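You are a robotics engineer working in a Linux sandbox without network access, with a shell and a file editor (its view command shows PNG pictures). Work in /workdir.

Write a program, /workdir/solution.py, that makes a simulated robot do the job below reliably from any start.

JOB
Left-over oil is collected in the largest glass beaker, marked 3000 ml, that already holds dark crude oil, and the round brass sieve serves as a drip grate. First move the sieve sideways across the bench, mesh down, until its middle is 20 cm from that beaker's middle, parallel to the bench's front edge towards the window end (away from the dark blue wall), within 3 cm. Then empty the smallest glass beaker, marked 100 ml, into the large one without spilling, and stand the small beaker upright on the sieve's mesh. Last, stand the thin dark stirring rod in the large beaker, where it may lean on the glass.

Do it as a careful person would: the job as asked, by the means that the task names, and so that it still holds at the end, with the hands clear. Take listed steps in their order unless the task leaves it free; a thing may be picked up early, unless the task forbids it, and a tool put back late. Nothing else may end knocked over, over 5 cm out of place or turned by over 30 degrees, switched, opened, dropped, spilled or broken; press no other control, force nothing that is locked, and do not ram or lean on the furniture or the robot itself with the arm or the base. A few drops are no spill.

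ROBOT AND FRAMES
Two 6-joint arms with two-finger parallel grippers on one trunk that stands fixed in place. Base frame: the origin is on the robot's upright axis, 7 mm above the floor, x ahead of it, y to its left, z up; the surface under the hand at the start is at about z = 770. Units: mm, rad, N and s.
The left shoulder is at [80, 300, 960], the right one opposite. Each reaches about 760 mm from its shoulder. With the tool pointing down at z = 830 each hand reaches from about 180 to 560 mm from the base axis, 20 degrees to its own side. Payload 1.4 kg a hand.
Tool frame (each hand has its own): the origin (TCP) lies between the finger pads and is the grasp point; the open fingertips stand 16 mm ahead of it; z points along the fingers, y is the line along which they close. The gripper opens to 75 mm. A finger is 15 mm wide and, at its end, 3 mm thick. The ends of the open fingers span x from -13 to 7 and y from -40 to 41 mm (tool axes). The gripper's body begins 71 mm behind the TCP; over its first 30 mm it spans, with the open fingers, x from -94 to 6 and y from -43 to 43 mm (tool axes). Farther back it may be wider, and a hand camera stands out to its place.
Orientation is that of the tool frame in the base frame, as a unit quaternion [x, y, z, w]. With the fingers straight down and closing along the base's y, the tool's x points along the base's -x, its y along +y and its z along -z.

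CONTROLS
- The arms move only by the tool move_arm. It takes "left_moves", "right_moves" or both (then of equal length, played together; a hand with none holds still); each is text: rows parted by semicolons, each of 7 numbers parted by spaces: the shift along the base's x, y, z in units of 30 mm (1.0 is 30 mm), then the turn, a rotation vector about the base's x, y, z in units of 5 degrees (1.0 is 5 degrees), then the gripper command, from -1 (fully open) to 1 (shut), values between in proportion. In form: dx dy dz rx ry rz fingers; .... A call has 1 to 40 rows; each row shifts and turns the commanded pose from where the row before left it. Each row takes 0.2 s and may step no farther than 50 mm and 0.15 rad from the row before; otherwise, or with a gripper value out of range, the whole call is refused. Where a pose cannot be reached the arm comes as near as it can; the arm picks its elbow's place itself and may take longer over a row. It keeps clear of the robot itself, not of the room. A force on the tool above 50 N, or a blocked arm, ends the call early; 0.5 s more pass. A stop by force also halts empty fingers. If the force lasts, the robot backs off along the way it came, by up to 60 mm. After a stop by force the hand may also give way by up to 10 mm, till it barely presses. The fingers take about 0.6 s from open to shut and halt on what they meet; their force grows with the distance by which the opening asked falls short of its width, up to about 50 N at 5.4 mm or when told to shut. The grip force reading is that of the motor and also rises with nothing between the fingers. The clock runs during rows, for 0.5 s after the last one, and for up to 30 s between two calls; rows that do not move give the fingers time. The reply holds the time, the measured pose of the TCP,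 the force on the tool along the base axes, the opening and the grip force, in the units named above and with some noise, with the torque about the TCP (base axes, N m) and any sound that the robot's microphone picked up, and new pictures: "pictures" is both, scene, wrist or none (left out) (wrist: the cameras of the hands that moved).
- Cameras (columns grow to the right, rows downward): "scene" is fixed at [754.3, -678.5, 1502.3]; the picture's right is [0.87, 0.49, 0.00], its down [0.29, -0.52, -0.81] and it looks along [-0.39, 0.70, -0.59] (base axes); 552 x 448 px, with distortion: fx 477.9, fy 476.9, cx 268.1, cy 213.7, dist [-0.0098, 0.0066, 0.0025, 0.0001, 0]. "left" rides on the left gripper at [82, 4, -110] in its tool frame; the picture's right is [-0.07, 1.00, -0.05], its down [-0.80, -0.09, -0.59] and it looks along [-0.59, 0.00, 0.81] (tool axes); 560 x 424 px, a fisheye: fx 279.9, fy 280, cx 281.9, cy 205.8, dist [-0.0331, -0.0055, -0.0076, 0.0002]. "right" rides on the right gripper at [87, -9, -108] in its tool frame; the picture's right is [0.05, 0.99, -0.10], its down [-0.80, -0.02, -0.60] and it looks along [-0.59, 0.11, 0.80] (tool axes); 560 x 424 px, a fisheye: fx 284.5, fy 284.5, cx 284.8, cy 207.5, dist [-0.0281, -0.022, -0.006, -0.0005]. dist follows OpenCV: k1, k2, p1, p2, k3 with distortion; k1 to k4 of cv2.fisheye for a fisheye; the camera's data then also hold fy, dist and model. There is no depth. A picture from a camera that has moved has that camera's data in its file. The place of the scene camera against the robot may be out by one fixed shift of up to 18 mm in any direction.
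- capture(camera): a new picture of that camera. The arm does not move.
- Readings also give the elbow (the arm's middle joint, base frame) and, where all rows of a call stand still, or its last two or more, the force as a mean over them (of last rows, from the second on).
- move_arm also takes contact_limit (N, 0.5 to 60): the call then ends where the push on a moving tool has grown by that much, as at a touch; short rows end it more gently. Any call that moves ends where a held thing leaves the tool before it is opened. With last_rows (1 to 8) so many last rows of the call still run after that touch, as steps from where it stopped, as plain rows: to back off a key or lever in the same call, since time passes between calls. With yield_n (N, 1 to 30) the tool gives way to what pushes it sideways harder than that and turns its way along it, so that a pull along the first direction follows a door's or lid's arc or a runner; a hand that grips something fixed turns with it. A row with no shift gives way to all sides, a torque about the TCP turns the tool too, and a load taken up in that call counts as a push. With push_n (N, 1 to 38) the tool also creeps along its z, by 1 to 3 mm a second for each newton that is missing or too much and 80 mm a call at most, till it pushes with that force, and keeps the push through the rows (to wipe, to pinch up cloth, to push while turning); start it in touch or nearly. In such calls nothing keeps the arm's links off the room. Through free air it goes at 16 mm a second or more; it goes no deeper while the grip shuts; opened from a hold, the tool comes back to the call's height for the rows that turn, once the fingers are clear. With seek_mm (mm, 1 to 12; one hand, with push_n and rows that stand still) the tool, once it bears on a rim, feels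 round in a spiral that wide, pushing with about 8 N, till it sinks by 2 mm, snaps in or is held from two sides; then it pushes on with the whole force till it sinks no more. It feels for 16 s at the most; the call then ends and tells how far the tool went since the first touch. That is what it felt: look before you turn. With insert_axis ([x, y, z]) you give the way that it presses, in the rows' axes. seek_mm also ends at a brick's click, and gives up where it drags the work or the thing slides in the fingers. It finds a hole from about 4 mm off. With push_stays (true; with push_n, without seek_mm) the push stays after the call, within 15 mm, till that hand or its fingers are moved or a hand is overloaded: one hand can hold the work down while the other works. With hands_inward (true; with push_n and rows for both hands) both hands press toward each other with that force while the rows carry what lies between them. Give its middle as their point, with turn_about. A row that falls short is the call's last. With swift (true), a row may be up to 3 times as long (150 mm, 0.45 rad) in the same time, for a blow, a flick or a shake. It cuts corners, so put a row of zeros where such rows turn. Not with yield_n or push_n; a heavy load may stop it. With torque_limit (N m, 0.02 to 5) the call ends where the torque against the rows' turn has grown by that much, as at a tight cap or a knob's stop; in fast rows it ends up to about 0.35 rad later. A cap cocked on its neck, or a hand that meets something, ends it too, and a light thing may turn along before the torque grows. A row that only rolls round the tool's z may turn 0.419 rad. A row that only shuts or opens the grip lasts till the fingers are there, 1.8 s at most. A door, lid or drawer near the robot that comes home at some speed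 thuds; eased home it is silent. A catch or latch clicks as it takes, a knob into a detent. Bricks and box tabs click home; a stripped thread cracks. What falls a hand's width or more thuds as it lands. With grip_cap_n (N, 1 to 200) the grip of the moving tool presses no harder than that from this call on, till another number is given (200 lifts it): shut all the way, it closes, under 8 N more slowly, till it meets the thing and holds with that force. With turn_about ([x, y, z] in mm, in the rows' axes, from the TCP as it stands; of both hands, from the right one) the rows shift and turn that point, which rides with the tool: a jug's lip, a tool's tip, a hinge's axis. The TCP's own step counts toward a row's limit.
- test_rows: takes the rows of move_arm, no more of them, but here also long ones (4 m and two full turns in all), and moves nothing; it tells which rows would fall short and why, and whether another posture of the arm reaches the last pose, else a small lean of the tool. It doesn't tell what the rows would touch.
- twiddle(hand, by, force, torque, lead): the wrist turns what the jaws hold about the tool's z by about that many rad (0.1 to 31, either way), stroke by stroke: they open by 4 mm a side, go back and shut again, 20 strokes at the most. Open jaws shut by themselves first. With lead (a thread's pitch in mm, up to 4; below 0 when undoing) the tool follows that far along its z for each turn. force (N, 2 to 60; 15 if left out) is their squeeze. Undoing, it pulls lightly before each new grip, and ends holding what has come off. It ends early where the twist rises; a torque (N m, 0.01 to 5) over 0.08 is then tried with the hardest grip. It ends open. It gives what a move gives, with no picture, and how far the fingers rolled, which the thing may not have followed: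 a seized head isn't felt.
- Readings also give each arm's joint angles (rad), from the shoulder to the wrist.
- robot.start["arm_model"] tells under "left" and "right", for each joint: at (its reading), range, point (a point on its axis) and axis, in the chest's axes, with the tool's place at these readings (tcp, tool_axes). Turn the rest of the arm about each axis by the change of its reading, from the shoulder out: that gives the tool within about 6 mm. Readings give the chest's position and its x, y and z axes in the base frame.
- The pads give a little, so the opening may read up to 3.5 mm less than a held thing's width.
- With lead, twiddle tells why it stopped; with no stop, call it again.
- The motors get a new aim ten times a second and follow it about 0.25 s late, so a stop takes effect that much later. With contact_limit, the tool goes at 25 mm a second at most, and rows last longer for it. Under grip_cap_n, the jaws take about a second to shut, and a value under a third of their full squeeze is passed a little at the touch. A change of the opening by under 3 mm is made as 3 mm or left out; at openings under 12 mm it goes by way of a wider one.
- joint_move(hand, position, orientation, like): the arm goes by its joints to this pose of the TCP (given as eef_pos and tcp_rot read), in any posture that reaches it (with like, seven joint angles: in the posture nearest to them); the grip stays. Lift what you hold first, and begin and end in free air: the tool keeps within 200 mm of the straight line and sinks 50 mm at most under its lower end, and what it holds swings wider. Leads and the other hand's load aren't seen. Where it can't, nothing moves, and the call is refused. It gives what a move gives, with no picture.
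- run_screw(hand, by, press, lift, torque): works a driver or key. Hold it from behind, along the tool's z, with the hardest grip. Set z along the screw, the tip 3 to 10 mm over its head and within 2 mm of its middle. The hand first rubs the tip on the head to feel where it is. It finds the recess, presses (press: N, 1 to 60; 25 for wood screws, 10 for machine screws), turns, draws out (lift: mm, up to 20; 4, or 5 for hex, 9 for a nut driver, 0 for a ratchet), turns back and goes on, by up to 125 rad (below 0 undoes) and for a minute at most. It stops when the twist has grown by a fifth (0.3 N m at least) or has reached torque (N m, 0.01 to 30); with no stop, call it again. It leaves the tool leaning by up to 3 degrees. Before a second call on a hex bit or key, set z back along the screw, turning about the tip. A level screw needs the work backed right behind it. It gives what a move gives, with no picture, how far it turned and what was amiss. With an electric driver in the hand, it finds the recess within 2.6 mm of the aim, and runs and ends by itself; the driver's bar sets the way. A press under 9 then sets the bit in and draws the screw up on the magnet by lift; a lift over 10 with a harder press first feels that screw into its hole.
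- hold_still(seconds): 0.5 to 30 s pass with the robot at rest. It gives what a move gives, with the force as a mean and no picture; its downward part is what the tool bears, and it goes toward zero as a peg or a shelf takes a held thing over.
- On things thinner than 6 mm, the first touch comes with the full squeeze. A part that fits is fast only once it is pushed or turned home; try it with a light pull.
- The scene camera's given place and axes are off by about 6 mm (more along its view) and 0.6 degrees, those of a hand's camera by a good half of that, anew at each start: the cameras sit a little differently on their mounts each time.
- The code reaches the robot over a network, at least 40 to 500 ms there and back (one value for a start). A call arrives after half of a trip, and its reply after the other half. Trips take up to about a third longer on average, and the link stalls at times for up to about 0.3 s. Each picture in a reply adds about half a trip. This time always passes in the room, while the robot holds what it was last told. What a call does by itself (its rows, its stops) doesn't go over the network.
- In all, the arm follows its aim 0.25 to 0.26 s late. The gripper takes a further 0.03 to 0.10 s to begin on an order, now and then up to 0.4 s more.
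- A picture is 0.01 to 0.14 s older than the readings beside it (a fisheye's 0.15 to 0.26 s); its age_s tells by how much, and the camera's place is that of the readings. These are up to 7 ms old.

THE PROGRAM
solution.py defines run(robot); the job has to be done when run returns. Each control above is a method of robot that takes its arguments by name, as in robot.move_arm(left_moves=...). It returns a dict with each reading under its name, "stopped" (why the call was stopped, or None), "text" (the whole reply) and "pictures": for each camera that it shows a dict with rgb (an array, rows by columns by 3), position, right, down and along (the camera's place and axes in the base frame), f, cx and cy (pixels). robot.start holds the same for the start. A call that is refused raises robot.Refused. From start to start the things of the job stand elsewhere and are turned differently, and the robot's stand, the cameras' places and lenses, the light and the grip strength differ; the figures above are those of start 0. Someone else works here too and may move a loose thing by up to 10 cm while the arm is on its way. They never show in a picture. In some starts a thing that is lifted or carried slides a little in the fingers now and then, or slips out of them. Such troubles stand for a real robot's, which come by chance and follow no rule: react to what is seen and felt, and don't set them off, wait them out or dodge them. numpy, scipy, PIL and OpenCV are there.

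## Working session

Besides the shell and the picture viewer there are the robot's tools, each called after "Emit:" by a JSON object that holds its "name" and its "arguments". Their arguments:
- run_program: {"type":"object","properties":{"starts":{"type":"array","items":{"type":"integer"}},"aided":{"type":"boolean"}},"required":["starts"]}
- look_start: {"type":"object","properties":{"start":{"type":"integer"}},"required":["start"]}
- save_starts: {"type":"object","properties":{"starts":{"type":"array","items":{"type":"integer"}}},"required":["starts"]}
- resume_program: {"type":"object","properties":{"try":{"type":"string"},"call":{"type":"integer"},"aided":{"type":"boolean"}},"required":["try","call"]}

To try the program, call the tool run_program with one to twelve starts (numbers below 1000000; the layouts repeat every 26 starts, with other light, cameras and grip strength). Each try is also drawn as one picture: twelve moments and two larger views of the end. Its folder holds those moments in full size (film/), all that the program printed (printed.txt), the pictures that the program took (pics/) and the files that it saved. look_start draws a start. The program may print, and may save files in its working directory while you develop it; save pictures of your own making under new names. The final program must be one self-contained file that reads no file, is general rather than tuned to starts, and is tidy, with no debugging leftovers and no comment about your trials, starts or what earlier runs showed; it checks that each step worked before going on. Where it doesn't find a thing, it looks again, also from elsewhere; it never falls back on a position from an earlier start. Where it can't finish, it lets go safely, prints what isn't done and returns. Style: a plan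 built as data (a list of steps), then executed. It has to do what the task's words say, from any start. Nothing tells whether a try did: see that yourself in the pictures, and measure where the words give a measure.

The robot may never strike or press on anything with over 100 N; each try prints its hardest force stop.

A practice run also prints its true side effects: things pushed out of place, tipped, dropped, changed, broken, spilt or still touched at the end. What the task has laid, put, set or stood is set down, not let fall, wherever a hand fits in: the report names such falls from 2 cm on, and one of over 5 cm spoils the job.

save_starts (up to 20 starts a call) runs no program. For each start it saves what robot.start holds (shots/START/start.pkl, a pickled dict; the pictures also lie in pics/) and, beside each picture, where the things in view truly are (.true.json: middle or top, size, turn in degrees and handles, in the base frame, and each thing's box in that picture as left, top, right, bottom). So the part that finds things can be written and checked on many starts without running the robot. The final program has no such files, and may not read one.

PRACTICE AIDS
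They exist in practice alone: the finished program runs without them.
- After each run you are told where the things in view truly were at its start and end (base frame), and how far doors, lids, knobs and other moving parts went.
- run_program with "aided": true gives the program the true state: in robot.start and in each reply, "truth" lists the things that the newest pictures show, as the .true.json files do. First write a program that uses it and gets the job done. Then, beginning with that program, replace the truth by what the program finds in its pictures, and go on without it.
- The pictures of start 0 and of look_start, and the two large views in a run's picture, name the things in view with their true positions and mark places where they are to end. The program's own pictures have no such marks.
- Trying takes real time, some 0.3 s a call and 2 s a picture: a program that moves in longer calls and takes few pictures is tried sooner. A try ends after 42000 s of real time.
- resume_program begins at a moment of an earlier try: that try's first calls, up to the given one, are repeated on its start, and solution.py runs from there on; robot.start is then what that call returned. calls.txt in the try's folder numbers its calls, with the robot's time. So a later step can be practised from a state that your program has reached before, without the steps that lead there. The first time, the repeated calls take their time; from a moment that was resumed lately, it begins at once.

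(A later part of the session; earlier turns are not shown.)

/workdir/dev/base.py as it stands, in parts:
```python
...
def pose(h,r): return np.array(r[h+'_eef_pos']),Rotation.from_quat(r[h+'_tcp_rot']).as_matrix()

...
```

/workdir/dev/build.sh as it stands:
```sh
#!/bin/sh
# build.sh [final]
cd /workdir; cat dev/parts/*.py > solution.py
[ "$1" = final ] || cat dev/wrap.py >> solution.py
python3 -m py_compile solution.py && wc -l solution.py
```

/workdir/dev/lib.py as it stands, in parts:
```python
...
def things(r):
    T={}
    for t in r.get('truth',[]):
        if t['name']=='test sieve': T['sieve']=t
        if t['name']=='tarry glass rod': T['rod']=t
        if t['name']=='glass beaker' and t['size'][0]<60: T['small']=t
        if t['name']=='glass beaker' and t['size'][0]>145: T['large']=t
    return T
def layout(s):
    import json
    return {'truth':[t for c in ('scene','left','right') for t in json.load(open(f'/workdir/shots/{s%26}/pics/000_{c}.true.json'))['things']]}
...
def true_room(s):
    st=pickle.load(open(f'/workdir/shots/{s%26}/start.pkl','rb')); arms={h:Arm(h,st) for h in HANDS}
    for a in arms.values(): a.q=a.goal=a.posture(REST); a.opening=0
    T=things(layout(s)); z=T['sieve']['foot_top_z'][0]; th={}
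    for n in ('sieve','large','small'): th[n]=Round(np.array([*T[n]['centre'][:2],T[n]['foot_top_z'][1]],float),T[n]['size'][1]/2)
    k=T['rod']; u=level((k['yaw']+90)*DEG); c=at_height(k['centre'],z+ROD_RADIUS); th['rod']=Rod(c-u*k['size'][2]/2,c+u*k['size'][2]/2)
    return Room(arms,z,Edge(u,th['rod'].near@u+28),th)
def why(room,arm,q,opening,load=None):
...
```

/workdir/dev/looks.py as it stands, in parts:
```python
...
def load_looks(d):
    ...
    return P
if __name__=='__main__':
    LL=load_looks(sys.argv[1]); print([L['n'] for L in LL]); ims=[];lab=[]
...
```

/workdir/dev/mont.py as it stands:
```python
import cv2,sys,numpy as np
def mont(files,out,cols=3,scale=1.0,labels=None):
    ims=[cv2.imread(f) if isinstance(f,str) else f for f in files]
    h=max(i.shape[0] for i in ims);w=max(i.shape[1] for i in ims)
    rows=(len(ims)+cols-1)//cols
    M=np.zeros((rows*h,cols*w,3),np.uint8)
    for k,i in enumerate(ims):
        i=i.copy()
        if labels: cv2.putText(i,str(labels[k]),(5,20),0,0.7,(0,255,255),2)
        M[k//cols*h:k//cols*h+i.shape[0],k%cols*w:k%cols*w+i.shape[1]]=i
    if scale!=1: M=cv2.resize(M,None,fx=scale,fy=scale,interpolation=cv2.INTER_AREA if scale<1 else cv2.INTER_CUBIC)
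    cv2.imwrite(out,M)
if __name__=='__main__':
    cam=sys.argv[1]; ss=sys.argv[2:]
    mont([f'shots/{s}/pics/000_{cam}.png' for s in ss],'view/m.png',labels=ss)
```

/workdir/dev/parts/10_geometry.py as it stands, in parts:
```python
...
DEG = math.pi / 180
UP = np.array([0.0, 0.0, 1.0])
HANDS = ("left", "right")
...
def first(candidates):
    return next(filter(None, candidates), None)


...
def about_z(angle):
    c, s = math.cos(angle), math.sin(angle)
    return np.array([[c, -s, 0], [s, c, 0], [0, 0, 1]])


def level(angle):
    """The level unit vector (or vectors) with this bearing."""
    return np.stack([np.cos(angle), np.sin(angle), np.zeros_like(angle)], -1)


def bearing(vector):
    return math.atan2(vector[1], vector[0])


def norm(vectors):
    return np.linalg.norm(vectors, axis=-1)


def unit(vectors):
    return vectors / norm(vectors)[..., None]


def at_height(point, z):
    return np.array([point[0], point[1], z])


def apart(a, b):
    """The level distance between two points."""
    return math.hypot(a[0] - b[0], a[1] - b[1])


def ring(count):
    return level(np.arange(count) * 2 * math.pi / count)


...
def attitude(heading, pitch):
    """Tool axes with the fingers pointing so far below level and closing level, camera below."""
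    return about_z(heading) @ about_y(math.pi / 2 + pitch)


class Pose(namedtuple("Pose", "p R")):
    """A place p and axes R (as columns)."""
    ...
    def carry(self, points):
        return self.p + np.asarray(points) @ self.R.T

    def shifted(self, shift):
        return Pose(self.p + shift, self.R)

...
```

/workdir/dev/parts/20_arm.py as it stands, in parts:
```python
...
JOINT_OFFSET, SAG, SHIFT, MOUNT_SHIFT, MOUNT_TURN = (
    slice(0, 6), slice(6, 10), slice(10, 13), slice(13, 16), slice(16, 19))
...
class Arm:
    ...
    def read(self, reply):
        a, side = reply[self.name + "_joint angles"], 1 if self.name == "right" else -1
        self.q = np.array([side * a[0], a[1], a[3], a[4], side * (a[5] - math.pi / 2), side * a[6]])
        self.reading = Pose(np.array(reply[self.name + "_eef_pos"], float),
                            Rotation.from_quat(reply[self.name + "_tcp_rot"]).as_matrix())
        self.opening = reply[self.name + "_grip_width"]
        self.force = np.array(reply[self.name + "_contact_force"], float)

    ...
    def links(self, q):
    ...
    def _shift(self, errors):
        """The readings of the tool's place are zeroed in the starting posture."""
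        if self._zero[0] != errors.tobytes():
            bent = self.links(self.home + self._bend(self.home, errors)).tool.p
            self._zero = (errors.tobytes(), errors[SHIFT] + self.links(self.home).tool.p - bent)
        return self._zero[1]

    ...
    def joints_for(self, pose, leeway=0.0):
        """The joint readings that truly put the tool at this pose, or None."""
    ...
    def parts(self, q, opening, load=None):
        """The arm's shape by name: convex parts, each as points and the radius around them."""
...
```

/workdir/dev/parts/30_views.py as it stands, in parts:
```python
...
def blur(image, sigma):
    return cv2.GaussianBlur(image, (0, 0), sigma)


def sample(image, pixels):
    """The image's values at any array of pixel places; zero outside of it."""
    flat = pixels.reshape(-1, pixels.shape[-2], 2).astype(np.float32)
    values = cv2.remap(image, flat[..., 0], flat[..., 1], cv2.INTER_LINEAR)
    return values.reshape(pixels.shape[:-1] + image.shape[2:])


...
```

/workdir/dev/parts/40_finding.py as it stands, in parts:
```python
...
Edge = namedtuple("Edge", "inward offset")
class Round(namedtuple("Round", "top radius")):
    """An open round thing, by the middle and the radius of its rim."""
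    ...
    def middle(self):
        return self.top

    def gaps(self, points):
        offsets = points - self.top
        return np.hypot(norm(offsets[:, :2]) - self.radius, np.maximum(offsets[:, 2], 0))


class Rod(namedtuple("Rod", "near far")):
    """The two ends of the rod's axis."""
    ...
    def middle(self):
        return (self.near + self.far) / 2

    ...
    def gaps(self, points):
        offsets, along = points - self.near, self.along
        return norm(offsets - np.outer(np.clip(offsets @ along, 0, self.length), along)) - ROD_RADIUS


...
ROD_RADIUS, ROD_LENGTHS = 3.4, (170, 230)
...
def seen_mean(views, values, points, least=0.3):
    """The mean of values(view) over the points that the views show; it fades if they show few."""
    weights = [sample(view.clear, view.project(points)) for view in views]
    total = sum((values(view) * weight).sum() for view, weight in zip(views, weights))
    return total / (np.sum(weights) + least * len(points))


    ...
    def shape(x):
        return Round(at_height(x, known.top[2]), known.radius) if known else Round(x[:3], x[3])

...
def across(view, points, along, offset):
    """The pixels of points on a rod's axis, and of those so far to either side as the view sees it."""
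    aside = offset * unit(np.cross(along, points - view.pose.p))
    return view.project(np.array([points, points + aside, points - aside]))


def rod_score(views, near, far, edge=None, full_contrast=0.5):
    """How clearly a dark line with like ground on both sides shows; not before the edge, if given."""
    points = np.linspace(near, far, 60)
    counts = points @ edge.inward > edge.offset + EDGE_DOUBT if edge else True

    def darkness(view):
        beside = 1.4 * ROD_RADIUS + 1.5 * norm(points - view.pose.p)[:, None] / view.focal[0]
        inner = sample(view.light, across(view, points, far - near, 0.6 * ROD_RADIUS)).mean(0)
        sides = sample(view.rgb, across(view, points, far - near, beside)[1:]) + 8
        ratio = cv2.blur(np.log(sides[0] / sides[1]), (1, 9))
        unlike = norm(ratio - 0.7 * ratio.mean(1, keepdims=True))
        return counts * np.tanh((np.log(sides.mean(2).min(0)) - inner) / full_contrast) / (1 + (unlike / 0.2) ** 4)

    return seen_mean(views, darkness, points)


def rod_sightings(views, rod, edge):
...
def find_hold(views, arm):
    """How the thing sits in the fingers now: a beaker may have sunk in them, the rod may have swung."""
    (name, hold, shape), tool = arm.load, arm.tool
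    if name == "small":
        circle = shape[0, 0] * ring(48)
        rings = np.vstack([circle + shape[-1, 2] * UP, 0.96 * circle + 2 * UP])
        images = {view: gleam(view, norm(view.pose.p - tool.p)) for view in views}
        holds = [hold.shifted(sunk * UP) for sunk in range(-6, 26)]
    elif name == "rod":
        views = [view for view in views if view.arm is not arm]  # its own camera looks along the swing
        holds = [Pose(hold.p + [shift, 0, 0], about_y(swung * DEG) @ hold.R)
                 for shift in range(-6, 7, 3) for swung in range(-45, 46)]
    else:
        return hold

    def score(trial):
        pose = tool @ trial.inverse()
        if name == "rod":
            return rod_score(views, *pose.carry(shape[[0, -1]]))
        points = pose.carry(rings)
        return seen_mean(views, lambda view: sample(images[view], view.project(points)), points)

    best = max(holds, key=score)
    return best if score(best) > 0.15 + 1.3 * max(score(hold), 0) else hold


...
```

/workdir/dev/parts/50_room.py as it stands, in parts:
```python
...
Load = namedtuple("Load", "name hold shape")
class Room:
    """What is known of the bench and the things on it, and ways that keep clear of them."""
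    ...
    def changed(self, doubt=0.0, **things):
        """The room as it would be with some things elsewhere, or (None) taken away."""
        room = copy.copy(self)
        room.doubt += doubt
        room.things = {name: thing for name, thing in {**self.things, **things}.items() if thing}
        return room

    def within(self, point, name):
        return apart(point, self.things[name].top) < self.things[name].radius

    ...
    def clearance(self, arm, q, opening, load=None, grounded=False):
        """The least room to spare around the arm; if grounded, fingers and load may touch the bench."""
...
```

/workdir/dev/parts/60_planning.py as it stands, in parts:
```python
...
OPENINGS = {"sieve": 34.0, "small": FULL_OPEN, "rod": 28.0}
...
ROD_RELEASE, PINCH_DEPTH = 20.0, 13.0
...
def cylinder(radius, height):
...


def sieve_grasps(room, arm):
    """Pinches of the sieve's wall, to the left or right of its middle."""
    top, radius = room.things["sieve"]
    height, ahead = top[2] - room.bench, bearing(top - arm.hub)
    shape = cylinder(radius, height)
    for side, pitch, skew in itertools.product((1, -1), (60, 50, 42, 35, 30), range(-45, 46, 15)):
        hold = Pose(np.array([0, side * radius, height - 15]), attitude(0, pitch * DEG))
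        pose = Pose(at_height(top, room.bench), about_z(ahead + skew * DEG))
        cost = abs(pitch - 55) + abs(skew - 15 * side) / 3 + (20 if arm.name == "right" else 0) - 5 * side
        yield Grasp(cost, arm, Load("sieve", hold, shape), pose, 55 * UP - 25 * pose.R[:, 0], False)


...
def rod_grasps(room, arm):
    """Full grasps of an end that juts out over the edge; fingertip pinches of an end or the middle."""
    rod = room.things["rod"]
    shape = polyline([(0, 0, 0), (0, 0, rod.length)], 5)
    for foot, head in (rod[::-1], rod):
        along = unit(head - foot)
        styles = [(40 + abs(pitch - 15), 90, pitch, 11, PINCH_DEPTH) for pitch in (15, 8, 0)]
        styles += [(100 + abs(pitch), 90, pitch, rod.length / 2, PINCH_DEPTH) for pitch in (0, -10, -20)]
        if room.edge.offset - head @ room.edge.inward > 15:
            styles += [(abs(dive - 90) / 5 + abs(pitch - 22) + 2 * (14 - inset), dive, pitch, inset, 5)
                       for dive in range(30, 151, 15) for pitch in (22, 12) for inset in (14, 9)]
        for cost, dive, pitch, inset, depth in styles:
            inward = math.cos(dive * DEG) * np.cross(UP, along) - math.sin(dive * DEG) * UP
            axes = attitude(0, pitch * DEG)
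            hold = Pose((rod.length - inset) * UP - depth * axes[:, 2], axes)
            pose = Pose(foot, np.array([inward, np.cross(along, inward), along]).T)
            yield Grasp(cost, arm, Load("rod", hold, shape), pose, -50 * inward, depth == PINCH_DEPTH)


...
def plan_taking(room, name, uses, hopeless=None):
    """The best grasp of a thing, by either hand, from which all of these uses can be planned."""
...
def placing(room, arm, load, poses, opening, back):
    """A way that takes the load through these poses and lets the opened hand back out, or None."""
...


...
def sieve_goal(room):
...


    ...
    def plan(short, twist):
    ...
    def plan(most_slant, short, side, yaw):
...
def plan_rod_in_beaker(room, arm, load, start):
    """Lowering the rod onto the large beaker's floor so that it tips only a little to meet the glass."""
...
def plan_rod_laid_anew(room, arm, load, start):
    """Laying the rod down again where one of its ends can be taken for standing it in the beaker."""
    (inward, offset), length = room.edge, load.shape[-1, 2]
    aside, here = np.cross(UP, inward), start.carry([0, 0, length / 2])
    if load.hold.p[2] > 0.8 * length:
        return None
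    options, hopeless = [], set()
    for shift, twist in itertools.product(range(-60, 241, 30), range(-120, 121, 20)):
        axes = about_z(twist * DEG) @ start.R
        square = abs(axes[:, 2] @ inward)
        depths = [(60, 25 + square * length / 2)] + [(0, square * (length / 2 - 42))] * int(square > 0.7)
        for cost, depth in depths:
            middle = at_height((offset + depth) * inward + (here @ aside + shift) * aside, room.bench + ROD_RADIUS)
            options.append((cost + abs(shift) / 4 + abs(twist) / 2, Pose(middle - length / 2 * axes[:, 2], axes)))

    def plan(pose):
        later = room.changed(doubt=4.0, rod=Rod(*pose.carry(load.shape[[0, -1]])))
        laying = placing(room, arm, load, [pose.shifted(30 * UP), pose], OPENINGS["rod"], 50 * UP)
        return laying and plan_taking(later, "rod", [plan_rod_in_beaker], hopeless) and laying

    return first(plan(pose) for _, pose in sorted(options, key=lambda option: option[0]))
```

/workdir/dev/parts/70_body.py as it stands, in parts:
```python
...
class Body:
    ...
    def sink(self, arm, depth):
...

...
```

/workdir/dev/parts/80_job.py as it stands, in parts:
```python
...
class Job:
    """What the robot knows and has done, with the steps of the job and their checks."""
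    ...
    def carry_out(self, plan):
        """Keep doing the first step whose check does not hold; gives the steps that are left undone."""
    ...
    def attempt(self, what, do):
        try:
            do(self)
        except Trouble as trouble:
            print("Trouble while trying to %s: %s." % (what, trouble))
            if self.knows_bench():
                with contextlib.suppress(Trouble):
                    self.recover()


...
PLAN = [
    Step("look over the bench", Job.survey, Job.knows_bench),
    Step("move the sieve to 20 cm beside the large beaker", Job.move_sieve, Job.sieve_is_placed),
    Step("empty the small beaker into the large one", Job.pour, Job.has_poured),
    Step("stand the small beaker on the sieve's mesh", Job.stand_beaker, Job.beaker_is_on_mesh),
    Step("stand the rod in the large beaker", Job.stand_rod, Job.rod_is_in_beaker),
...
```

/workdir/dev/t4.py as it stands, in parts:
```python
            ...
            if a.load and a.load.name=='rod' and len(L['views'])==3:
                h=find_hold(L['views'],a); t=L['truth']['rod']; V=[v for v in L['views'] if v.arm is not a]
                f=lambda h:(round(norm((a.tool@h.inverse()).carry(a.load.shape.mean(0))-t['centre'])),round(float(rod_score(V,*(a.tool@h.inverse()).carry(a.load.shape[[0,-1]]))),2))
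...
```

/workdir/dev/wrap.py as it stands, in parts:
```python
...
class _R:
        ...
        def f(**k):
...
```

```bash
cd /workdir && export OMP_NUM_THREADS=1 OPENBLAS_NUM_THREADS=1 && python3 - <<'E'
p='/workdir/dev/parts/40_finding.py'; s=open(p).read()
s=s.replace('''        views = [view for view in views if view.arm is not arm]  # its own camera looks along the swing
''','')
old=s[s.index("    def darkness(view):"):s.index("    return seen_mean(views, darkness, points)")]
new='''    def darkness(view):
        rays = points - view.pose.p
        beside = 1.4 * ROD_RADIUS + 1.5 * norm(rays)[:, None] / view.focal[0]
        inner = sample(view.light, across(view, points, along, 0.6 * ROD_RADIUS)).mean(0)
        sides = sample(view.rgb, across(view, points, along, beside)[1:]) + 8
        ratio = cv2.blur(np.log(sides[0] / sides[1]), (1, 9))
        alike = 1 / (1 + (norm(ratio - 0.7 * ratio.mean(1, keepdims=True)) / 0.2) ** 4)
        broadside = np.minimum(3 * norm(np.cross(unit(rays), along)), 1) ** 2
        return counts * alike * broadside * np.tanh((np.log(sides.mean(2).min(0)) - inner) / full_contrast)

'''
s=s.replace(old,new).replace("    points = np.linspace(near, far, 60)\n","    points, along = np.linspace(near, far, 60), unit(far - near)\n")
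open(p,'w').write(s)
E
sed -i 's/ if v.arm is not a\]/]/' dev/t4.py; ls runs/01*/looks.pkl | cut -d/ -f2 | xargs -P2 -n6 python3 dev/t4.py; cat dev/test_plan.py
```

```text
31 117:(3,0.38) 155:(3,0.48) | 32 112:(8,0.43) | t0 103:(4,0.22) 137:(3,0.69) | t1 112:(4,0.56) | 13 103:(7,0.27) | 24 141:(3,0.26) 145:(3,0.28) 149:(3,0.29) 153:(3,0.28) | t7 132:(3,0.54) | t9 103:(8,0.26) | 43 131:(7,0.42) 136:(3,0.58) | 54 133:(2,0.36) 165:(6,0.42) 170:(4,0.51) | 55 128:(2,0.15) | 56 121:(4,0.38) | 37 107:(4,0.53) | 41 151:(2,0.24) 215:(4,0.37) 247:(5,0.49) | 42 124:(6,0.3) | 49 115:(3,0.22) 153:(6,0.03)->(4,0.33) | 77 156:(4,0.12) 188:(4,0.26) | 78 117:(2,0.22) 158:(3,0.3) | 59 147:(3,0.42) 152:(5,0.6) | 60 123:(2,0.25) 153:(2,0.32) | 64 119:(3,0.21) 124:(9,-0.06)->(3,0.17) 157:(6,0.17) 162:(8,-0.02)->(4,0.19) 196:(5,0.15) 201:(8,-0.05)->(5,0.15) 238:(3,0.15) 243:(11,-0.01)->(3,0.21) 306:(2,0.3) | 67 156:(3,0.41) 204:(3,0.52) | 75 137:(6,0.27) | from lib import *
np.set_printoptions(precision=0)
def desc(t):
    if not t: return 'NONE'
    g=t.grasp; return f"{g.arm.name[0]} c{g.cost:.0f} p{math.asin(-g.load.hold.R[2,2])/DEG:.0f}{t.way[-1][3:]/DEG if g.load.name=='rod' else ''}"
for s in map(int,sys.argv[1:]):
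    room=true_room(s); out=f'{s}:'; t0=time.time()
    t=plan_taking(room,'sieve',[plan_sieve_move]); out+=' SV '+desc(t)
    if t:
        g=t.grasp; p=plan_sieve_move(room,g.arm,g.load,g.pose.shifted(16*UP)); end=(g.arm.true_links(p.way[-1]).tool@g.load.hold.inverse()).p; out+=f' off{apart(end,sieve_goal(room)):.0f}'
        out+=' R' if room.route(g.arm,g.arm.q,t.way[0],34) else ' noroute'
    else: end=sieve_goal(room)
    room.things['sieve']=Round(at_height(end,room.things['sieve'].top[2]),room.things['sieve'].radius)
    out+=f' t{time.time()-t0:.0f}'; t0=time.time()
    for uses in ([plan_pour,plan_on_mesh],[plan_pour],[plan_between_hands]):
        t=plan_taking(room,'small',uses)
        if t: break
    out+=f' | SM {len(uses)}{uses[0].__name__[5:9]} '+desc(t)
    if t:
        g=t.grasp; w=plan_pour(room,g.arm,g.load,None)
        if w: out+=f''+(' R' if room.route(g.arm,t.lift[-1],w.way[0],50,g.load) else ' noroute')
        if len(uses)==1:
            p=plan_between_hands(room,g.arm,g.load,None); end=(g.arm.true_links(p.way[-1]).tool@g.load.hold.inverse()).p
            room.things['small']=Round(at_height(end,room.things['small'].top[2]),room.things['small'].radius)
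            out+=f' relay{end[:2]} '+desc(plan_taking(room,'small',[plan_on_mesh]+([] if w else [plan_pour])))
    room.things['small']=Round(at_height(room.things['sieve'].top,room.things['small'].top[2]+6),room.things['small'].radius)
    out+=f' t{time.time()-t0:.0f}'; t0=time.time()
    t=plan_taking(room,'rod',[plan_rod_in_beaker]); out+=' | ROD '
    if not t:
        t=plan_taking(room,'rod',[plan_rod_laid_anew]); out+=desc(t)
        if t:
            g=t.grasp; p=plan_rod_laid_anew(room,g.arm,g.load,g.pose); room.things['rod']=r=Rod(*(g.arm.true_links(p.way[-1]).tool@g.load.hold.inverse()).carry(g.load.shape[[0,-1]]))
            t=plan_taking(room,'rod',[plan_rod_in_beaker]); out+=f' RELAY{r.near[:2]}{r.far[:2]} '
    out+=desc(t)
    if t:
        g=t.grasp; p=plan_rod_in_beaker(room,g.arm,g.load,None); out+=f' dive{math.asin(-g.pose.R[2,0])/DEG:.0f}'
        out+=(' R' if room.route(g.arm,g.arm.q,t.way[0],28) else ' noroute')+(' R' if room.route(g.arm,t.lift[-1],p.way[0],7,g.load) else ' noroute')
    print(' '.join((out+f' t{time.time()-t0:.0f}').replace('.','').split()))
```

```bash
cd /workdir && export OMP_NUM_THREADS=1 OPENBLAS_NUM_THREADS=1 && cat > dev/t5.py <<'E'
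import sys; sys.path.insert(0,'/workdir/dev')
from looks import *
L=load_looks('014_start76')[0]; room=L['room']; arm=room.arms['left']
print(arm.errors[:6]/DEG,arm.errors[SHIFT],arm._shift(arm.errors)); goal=sieve_goal(room); print(goal,apart(goal,arm.hub),room.things['sieve'],room.bench)
ahead=bearing(goal-arm.hub); r=room.things['sieve'].radius; h=room.things['sieve'].top[2]-room.bench
for side in (1,-1):
  for pitch in (50,42,35,30,25):
    hold=Pose(np.array([0,side*r,h-15]),attitude(0,pitch*DEG)); load=Load('sieve',hold,cylinder(r,h)); o=[]
    for tw in (-45,-30,-15,0,15,30,45):
        q=arm.joints_for(Pose(goal,about_z(ahead+tw*DEG))@hold)
        o.append('-' if q is None else f'{room.clearance(arm,q,34,load,True):.0f}'+why(room,arm,q,34)[0][1][:3]+why(room,arm,q,34)[0][2][:2])
    o.append('|'); top=room.things['sieve'].top
    for tw in (-45,-30,-15,0,15,30,45):
        q=arm.joints_for(Pose(at_height(top,room.bench),about_z(bearing(top-arm.hub)+tw*DEG))@hold)
        o.append('-' if q is None else f'{room.clearance(arm,q,34,None,True):.0f}'+why(room,arm,q,34)[0][1][:3]+why(room,arm,q,34)[0][2][:2])
    print(side,pitch,*o)
E
python3 dev/t5.py
```

```text
[ 0.  -0.1 -0.1  3.4  0.5 -1.1] [-0.   0.7  0.2] [14.2  2.6 -3.2]
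[738.7  62.5 787.9] 718.848802995877 Round(top=array([570.6, -32.6, 832.6]), radius=np.float64(69.13092385348509)) 787.8661222574575
1 50 - - - - - - - | - - 10finbe 10finbe 10finbe 10finbe 10finbe
1 42 - - - - - - - | - 8thusi 8thusi 8thusi 8thusi 8thusi 8thusi
1 35 - - - - -0cambe -0cambe -0camsi | - -0thusi -0thusi -0thusi 0thusi 4thusi 4thusi
1 30 - - - -13cambe -13cambe -13cambe -13cambe | -13cambe -13cambe -13cambe -13cambe -1thusi 1thusi 1thusi
1 25 - - - -25cambe -25cambe -25cambe -25cambe | -25cambe -25cambe -25cambe -25cambe -3thusi -3thusi -3thusi
-1 50 - - - - - - - | 10finbe 10finbe 10finbe 10finbe 10finbe - -
-1 42 - - - - - - - | 8finsi 8finsi 8finsi 8finsi 8finsi 8finsi -
-1 35 -0cambe -0cambe -0cambe - - - - | -0finsi 4finsi 4finsi 4finsi 4finsi 4finsi -
-1 30 -13cambe -13cambe -13cambe -13camsi - - - | -13cambe 1finsi 1finsi 1finsi 1finsi 1finsi -6cambe
-1 25 -25cambe -25cambe -25cambe -25cambe - - - | -22cambe -3finsi -3finsi -3finsi -3finsi -3finsi -8cambe
```

```bash
cd /workdir && export OMP_NUM_THREADS=1 OPENBLAS_NUM_THREADS=1 && python3 - <<'E'
p='/workdir/dev/parts/60_planning.py'; s=open(p).read()
s=s.replace('''    for side, pitch, skew in itertools.product((1, -1), (60, 50, 42, 35, 30), range(-45, 46, 15)):
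        hold = Pose(np.array([0, side * radius, height - 15]), attitude(0, pitch * DEG))
''','''    styles = ((60, 15), (50, 15), (42, 15), (38, 14), (35, 12), (33, 9))
    for side, (pitch, depth), skew in itertools.product((1, -1), styles, range(-45, 46, 15)):
        hold = Pose(np.array([0, side * radius, height - depth]), attitude(0, pitch * DEG))
''')
open(p,'w').write(s)
E
cat > dev/t6.py <<'E'
import sys; sys.path.insert(0,'/workdir/dev')
from looks import *
for d in sorted(glob.glob('/workdir/runs/01[14]*/looks.pkl')):
    s=int(d.split('start')[1].split('/')[0]); LL=pickle.load(open(d,'rb'))
    if not LL: continue
    L=LL[0]; T=things(layout(s))
    print(s,s%26,*[(np.array(L['truth'][n]['centre'])-T[n]['centre']).astype(int) for n in ('sieve','large','small','rod')],*[L['arms'][h]['camera'].round().astype(int) for h in HANDS],*[(L['arms'][h]['errors'][3:6]/DEG).round().astype(int) for h in HANDS])
E
python3 dev/t6.py | tr -s ' ' | sed 's/\[ /[/g'
```

```text
28 2 [0 0 0] [0 0 0] [0 0 0] [0 0 0] [86 4 -105] [80 -15 -106] [0 -2 -2] [2 1 4]
29 3 [0 0 0] [0 0 0] [0 0 0] [0 0 0] [84 12 -107] [82 -11 -104] [0 2 0] [1 2 1]
30 4 [0 0 0] [0 0 0] [0 0 0] [0 0 0] [80 7 -105] [83 -6 -104] [-6 2 0] [2 -1 3]
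31 5 [0 0 0] [0 0 0] [0 0 0] [0 0 0] [86 5 -106] [83 -10 -110] [0 1 -8] [-1 2 0]
32 6 [0 0 0] [0 0 0] [0 0 0] [0 0 0] [77 2 -105] [82 -7 -108] [3 0 -1] [1 0 0]
34 8 [0 0 0] [0 0 0] [0 0 0] [0 0 0] [79 10 -106] [85 -16 -109] [3 1 -2] [-3 3 -4]
37 11 [0 0 0] [0 0 0] [0 0 0] [0 0 0] [86 10 -106] [87 -7 -107] [1 -2 -3] [-1 0 -1]
38 12 [0 0 0] [0 0 0] [0 0 0] [0 0 0] [80 10 -109] [88 -14 -108] [0 0 0] [5 -2 -4]
41 15 [0 0 0] [0 0 0] [0 0 0] [0 0 0] [83 12 -105] [88 -15 -107] [2 -1 0] [2 0 -2]
42 16 [0 0 0] [0 0 0] [0 0 0] [0 0 0] [78 13 -106] [81 -15 -107] [0 2 1] [0 2 3]
49 23 [24 96 0] [0 0 0] [0 0 0] [0 0 0] [85 13 -106] [84 -16 -108] [-3 -3 -4] [-1 -1 -2]
51 25 [0 0 0] [0 0 0] [0 0 0] [0 0 0] [85 4 -104] [82 -14 -108] [0 -2 5] [-1 1 -1]
43 17 [0 0 0] [0 0 0] [0 0 0] [0 0 0] [86 13 -107] [82 -8 -107] [1 0 0] [-2 0 1]
54 2 [-31 -66 0] [0 0 0] [0 0 0] [0 0 0] [84 8 -110] [86 -9 -110] [0 -2 -1] [2 1 4]
55 3 [0 0 0] [0 0 0] [0 0 0] [0 0 0] [86 9 -109] [88 -5 -108] [0 2 0] [1 2 1]
56 4 [0 0 0] [0 0 0] [0 0 0] [0 0 0] [82 7 -110] [81 -7 -105] [-6 2 1] [2 -1 3]
59 7 [0 0 0] [0 0 0] [0 0 0] [0 0 0] [86 7 -105] [82 -8 -108] [4 -1 -2] [2 2 -1]
60 8 [0 0 0] [0 0 0] [0 0 0] [0 0 0] [82 11 -106] [84 -9 -106] [3 1 -2] [-3 3 -4]
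64 12 [0 0 0] [1 1 0] [0 0 0] [0 0 0] [85 3 -104] [90 -6 -110] [0 0 0] [5 -2 -4]
67 15 [0 0 0] [0 0 0] [0 0 0] [0 0 0] [84 11 -107] [86 -13 -110] [1 -1 0] [2 0 -2]
75 23 [0 0 0] [0 0 0] [0 0 0] [0 0 0] [79 9 -106] [83 -13 -108] [-3 -3 -4] [-1 -1 -1]
76 24 [0 0 0] [0 0 0] [0 0 0] [0 0 0] [81 1 -107] [79 -6 -106] [3 0 -1] [2 1 1]
77 25 [0 0 0] [0 0 0] [0 0 0] [0 0 0] [88 12 -110] [83 -6 -105] [0 -2 5] [-1 1 -1]
78 0 [0 0 0] [0 0 0] [0 0 0] [0 0 0] [83 2 -110] [85 -14 -107] [-2 -3 3] [0 1 -3]
```

```bash
cd /workdir && export OMP_NUM_THREADS=1 OPENBLAS_NUM_THREADS=1 && cat > dev/test_job.py <<'E'
# kinematic dry run of the whole job: test_job.py MODE seeds   (MODE: plain | jitter | sieve | small | rod | large)
from lib import *
import io
class FakeBody(Body):
    def __init__(s,arms,job): s.arms=arms; s.job=job
    def wait(s,t): pass
    def play(s,postures):
        for arm,run in postures.items():
            arm.q=arm.goal=np.array(run[-1]); arm.reading=arm.links(arm.q).tool
            if not arm.load or arm.aimed_opening: arm.opening=arm.aimed_opening
    def touch_down(s,arm):
        R=s.job.room; P=arm.parts(arm.q,arm.opening,arm.load); pts=P['load' if arm.load else 'finger'][0]
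        g=R.bench+4.5*bool(arm.load and (arm.load.name=='small' and R.within(pts.mean(0),'sieve') or R.within(pts[0],'large')))
        s.sink(arm,pts[:,2].min()-g+9); s.sink(arm,-9)
    def set_fingers(s,arm,o):
        arm.aimed_opening=o; arm.opening=o or {'sieve':2.5,'small':50,'rod':5.8}[s.job.last]
class Dry(Job):
    def __init__(s,room):
        s.room=room; s.arms=room.arms; s.body=FakeBody(s.arms,s); s.attempts=Counter(); s.grasps={}; s.unseen=set(); s.poured=False; s.log=[]
    def look(s,wanted=None): s.unseen.discard(wanted); return False
    def pictures(s,*a): return [None]
    def take(s,name,wishes):
        s.last=name; arm=Job.take(s,name,wishes); s.log.append(f"{name[:2]}{arm.name[0].upper()}{math.asin(-arm.load.hold.R[2,2])/DEG:.0f}"); return arm
find_hold=lambda v,a:a.load.hold
holds_oil=lambda v:False
import lib; lib.find_hold=find_hold; lib.holds_oil=holds_oil; lib.ATTEMPTS=1
def make(mode,seed):
    rng=np.random.default_rng(seed); room=true_room(seed); note=''
    for a in room.arms.values():
        a.errors[:6]=np.clip(rng.normal(size=6),-2,2)*np.array([.4,.4,.4,2.5,2,3])*DEG
        a.camera=np.array([83,8 if a.name=='left' else -10,-107])+rng.normal(size=3)*[3,4,2]
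    th=dict(room.things); edge=room.edge
    if mode!='plain':
        M=Pose(np.array([rng.uniform(-15,15),rng.uniform(-40,40),0]),about_z(rng.uniform(-3,3)*DEG))
        th={n:Rod(*M.carry(np.array(t))) if n=='rod' else Round(M.carry(t.top),t.radius) for n,t in th.items()}
        u=M.R@edge.inward; edge=Edge(u,M.carry(edge.inward*edge.offset)@u)
    if mode in th:
        t=th[mode]
        while True:
            d=rng.uniform(50,100)*level(rng.uniform(0,7))
            n=Rod(t.near+d,t.far+d) if mode=='rod' else Round(t.top+d,t.radius)
            pts=np.linspace(*n,20) if mode=='rod' else at_height(n.top,room.bench+3)+n.radius*ring(24)
            if n.middle@edge.inward-edge.offset>(25 if mode=='rod' else n.radius) and all(o.gaps(pts).min()>8 for k,o in th.items() if k!=mode) and all(apart(n.middle,o.middle)>o.radius for k,o in th.items() if k not in(mode,'rod')): break
        th[mode]=n; note=str(d[:2].round().astype(int))
    return Room(room.arms,room.bench,edge,th),note
if __name__=='__main__':
  for seed in map(int,sys.argv[2:]):
    if seed%26==10: continue
    room,note=make(sys.argv[1],seed); j=Dry(room); t0=time.time(); f=io.StringIO()
    with contextlib.redirect_stdout(f): undone=j.carry_out(PLAN)
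    print(seed,seed%26,'FAIL' if undone else 'ok',note,*j.log,f't{time.time()-t0:.0f}',f.getvalue().replace('Trouble while trying to ','').replace('\n',' ')[:150],flush=True)
E
seq 100 177 | timeout 570 xargs -P2 -n3 python3 dev/test_job.py jitter > /tmp/j.txt; grep -c ok /tmp/j.txt; grep -v ' ok ' /tmp/j.txt
```

```text
73
154 24 FAIL  t1 move the sieve to 20 cm beside the large beaker: no hand can get hold of the sieve. 
171 15 FAIL  siL42 smR28 smL36 t49 stand the rod in the large beaker: no hand can get hold of the rod. 
```

```bash
cd /workdir && export OMP_NUM_THREADS=1 OPENBLAS_NUM_THREADS=1 && for m in sieve small rod large; do seq 200 251 | xargs -P2 -n3 python3 dev/test_job.py $m > /tmp/j_$m.txt; echo $m $(grep -c ok /tmp/j_$m.txt); grep -v ' ok ' /tmp/j_$m.txt | sed 's/ [a-z][a-z 0-9]*:/ :/' | cut -c1-130; done
```

```text
sieve 48
228 20 FAIL [ 54 -45] : no hand can get hold of the sieve. 
249 15 FAIL [ 36 -78] : no hand can get hold of the sieve. 
small 47
221 13 FAIL [54 44] siL60 : no hand can get hold of the small beaker. 
226 18 FAIL [76 36] siL60 : no hand can get hold of the small beaker. 
245 11 FAIL [57 47] siL60 : no hand can get hold of the small beaker. 
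rod 41
219 11 FAIL [ 81 -11] siL60 smR36 : no hand can get hold of the rod. 
220 12 FAIL [71  4] siL60 smR36 : no hand can get hold of the rod. 
231 23 FAIL [ 74 -24] siL60 smR36 : no hand can get hold of the rod. 
235 1 FAIL [54 12] siL60 smR36 : no hand can get hold of the rod. 
240 6 FAIL [ 68 -21] siL60 smR36 : no hand can get hold of the rod. 
242 8 FAIL [55 10] siL60 smR36 : no hand can get hold of the rod. 
245 11 FAIL [93  1] siL60 smR36 : no hand can get hold of the rod. 
250 16 FAIL [ 61 -18] siL42 smR36 : no hand can get hold of the rod. 
251 17 FAIL [ 86 -31] siL60 smR36 : no hand can get hold of the rod. 
Still running in the background as job /tmp/bash_jobs.1000/463492a456e5 (pid 5591).
```

```bash
cd /workdir && export OMP_NUM_THREADS=1 OPENBLAS_NUM_THREADS=1 && cat /tmp/bash_jobs.1000/463492a456e5/rc; grep -c ok /tmp/j_large.txt; grep -v ' ok ' /tmp/j_large.txt | sed 's/ [a-z][a-z 0-9]*:/ :/' | cut -c1-110; python3 - <<'E'
p='/workdir/dev/parts/60_planning.py'; s=open(p).read()
old='''        styles += [(100 + abs(pitch), 90, pitch, rod.length / 2, PINCH_DEPTH) for pitch in (0, -10, -20)]
'''
new='''        styles += [(200 * share - pitch, 90, pitch, share * rod.length, PINCH_DEPTH)
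                   for share in (0.5, 0.7, 0.9) for pitch in (0, -10, -20, -30)]
'''
assert old in s or new in s
s=s.replace(old,new).replace("fingertip pinches of an end or the middle.","fingertip pinches all along the rod.")
open(p,'w').write(s)
E
echo 219 220 231 235 240 242 245 250 251 | timeout 500 xargs -P2 -n1 python3 dev/test_job.py rod | cut -c1-130; python3 dev/test_job.py jitter 171
```

```text
0
42
206 24 FAIL [ 31 -64] : no hand can get hold of the sieve. 
207 25 FAIL [71 19] : no hand can get hold of the sieve. 
215 7 FAIL [62  0] siL42 smR36 smR36 smR36 : the small beaker cannot be brought to where it belongs. 
224 16 FAIL [83 51] : no hand can get hold of the sieve. 
232 24 FAIL [ 71 -62] : no hand can get hold of the sieve. 
241 7 FAIL [82 -6] siL42 smR36 smL36 smL36 : the small beaker cannot be brought to where it belongs. 
249 15 FAIL [ 36 -78] : no hand can get hold of the sieve. 
250 16 FAIL [88  1] : no hand can get hold of the sieve. 
220 12 ok [71  4] siL60 smR36 roR-20 roR15 t6 
219 11 ok [ 81 -11] siL60 smR36 roR-30 roR12 t9 
231 23 ok [ 74 -24] siL60 smR36 roR-30 roR15 t7 
240 6 ok [ 68 -21] siL60 smR36 roR-30 roL22 t8 
235 1 ok [54 12] siL60 smR36 roR-30 roL22 t17 
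242 8 ok [55 10] siL60 smR36 roR-30 roR22 t8 
245 11 ok [93  1] siL60 smR36 roR-30 roR12 t8 
250 16 ok [ 61 -18] siL42 smR36 roR-30 roR22 t9 
251 17 ok [ 86 -31] siL60 smR36 roR-30 roR15 t15 
171 15 FAIL  siL42 smR28 smL36 t204 stand the rod in the large beaker: no hand can get hold of the rod. 
```

```bash
cd /workdir && export OMP_NUM_THREADS=1 OPENBLAS_NUM_THREADS=1 && cat > dev/t7.py <<'E'
import sys; sys.path.insert(0,'/workdir/dev')
from test_job import *
for seed in (171,154):
    room,_=make('jitter',seed); print(seed,[round(apart(room.things['large'].top,a.hub)) for a in room.arms.values()],round(apart(sieve_goal(room),room.arms['left'].hub)),[a._shift(a.errors).round() for a in room.arms.values()])
for s in (7,15,24,25,10,16):
    room=true_room(s); print(s,[round(apart(room.things['large'].top,a.hub)) for a in room.arms.values()],round(apart(sieve_goal(room),room.arms['left'].hub)),[round(apart(room.things['small'].top,a.hub)) for a in room.arms.values()],room.bench)
room,_=make('jitter',171); room.things['sieve']=Round(at_height(sieve_goal(room),room.things['sieve'].top[2]),70); room.things['small']=Round(room.things['sieve'].top+30*UP,25)
seen={}
for a in room.arms.values():
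    for g in rod_grasps(room,a):
        k=(a.name,tuple(g.load.hold.p.round(1)))
        if g.load.hold.p[2]>160 and k not in seen:
            seen[k]=bool(plan_rod_in_beaker(room,a,g.load,None)); print(k[0],round(math.asin(-g.load.hold.R[2,2])/DEG),g.load.hold.p,seen[k])
E
python3 dev/t7.py
```

```text
171 [750, 714] 686 [array([5., 6., 2.]), array([-8.,  5.,  2.])]
154 [801, 701] 729 [array([-15.,   2.,   3.]), array([-12.,   5.,   4.])]
7 [705, 718] 627 [758, 637] 786.0
15 [766, 676] 694 [791, 566] 782.0
24 [795, 684] 722 [846, 607] 786.0
25 [764, 671] 691 [786, 557] 784.0
10 [679, 807] 541 [778, 773] 787.0
16 [734, 619] 654 [792, 536] 787.0
left 15 [-12.6   0.  188.4] False
left 8 [-12.9   0.  186.8] False
left 0 [-13.   0. 185.] False
left 22 [ -4.6   0.  183.9] False
left 22 [ -4.6   0.  188.9] False
left 12 [ -4.9   0.  183. ] False
left 12 [ -4.9   0.  188. ] False
right 15 [-12.6   0.  188.4] True
right 8 [-12.9   0.  186.8] True
right 0 [-13.   0. 185.] False
right 22 [ -4.6   0.  183.9] False
right 22 [ -4.6   0.  188.9] True
right 12 [ -4.9   0.  183. ] False
right 12 [ -4.9   0.  188. ] True
```

```bash
cd /workdir && python3 - <<'E'
p='/workdir/dev/parts/60_planning.py'; s=open(p).read()
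if 'def plan(doubt, pose)' not in s:
    old=s[s.index("    def plan(pose):\n        later"):]
    new='''    def plan(doubt, pose):
        later = room.changed(doubt, rod=Rod(*pose.carry(load.shape[[0, -1]])))
        laying = placing(room, arm, load, [pose.shifted(30 * UP), pose], OPENINGS["rod"], 50 * UP)
        return laying and plan_taking(later, "rod", [plan_rod_in_beaker], hopeless[doubt]) and laying

    options.sort(key=lambda option: option[0])
    return first(plan(doubt, pose) for doubt in hopeless for _, pose in options)


'''
    s=s.replace(old,new).replace("options, hopeless = [], set()","options, hopeless = [], {4.0: set(), 0.0: set()}")
    open(p,'w').write(s)
E
dev/build.sh
```

```text
1759 solution.py
```

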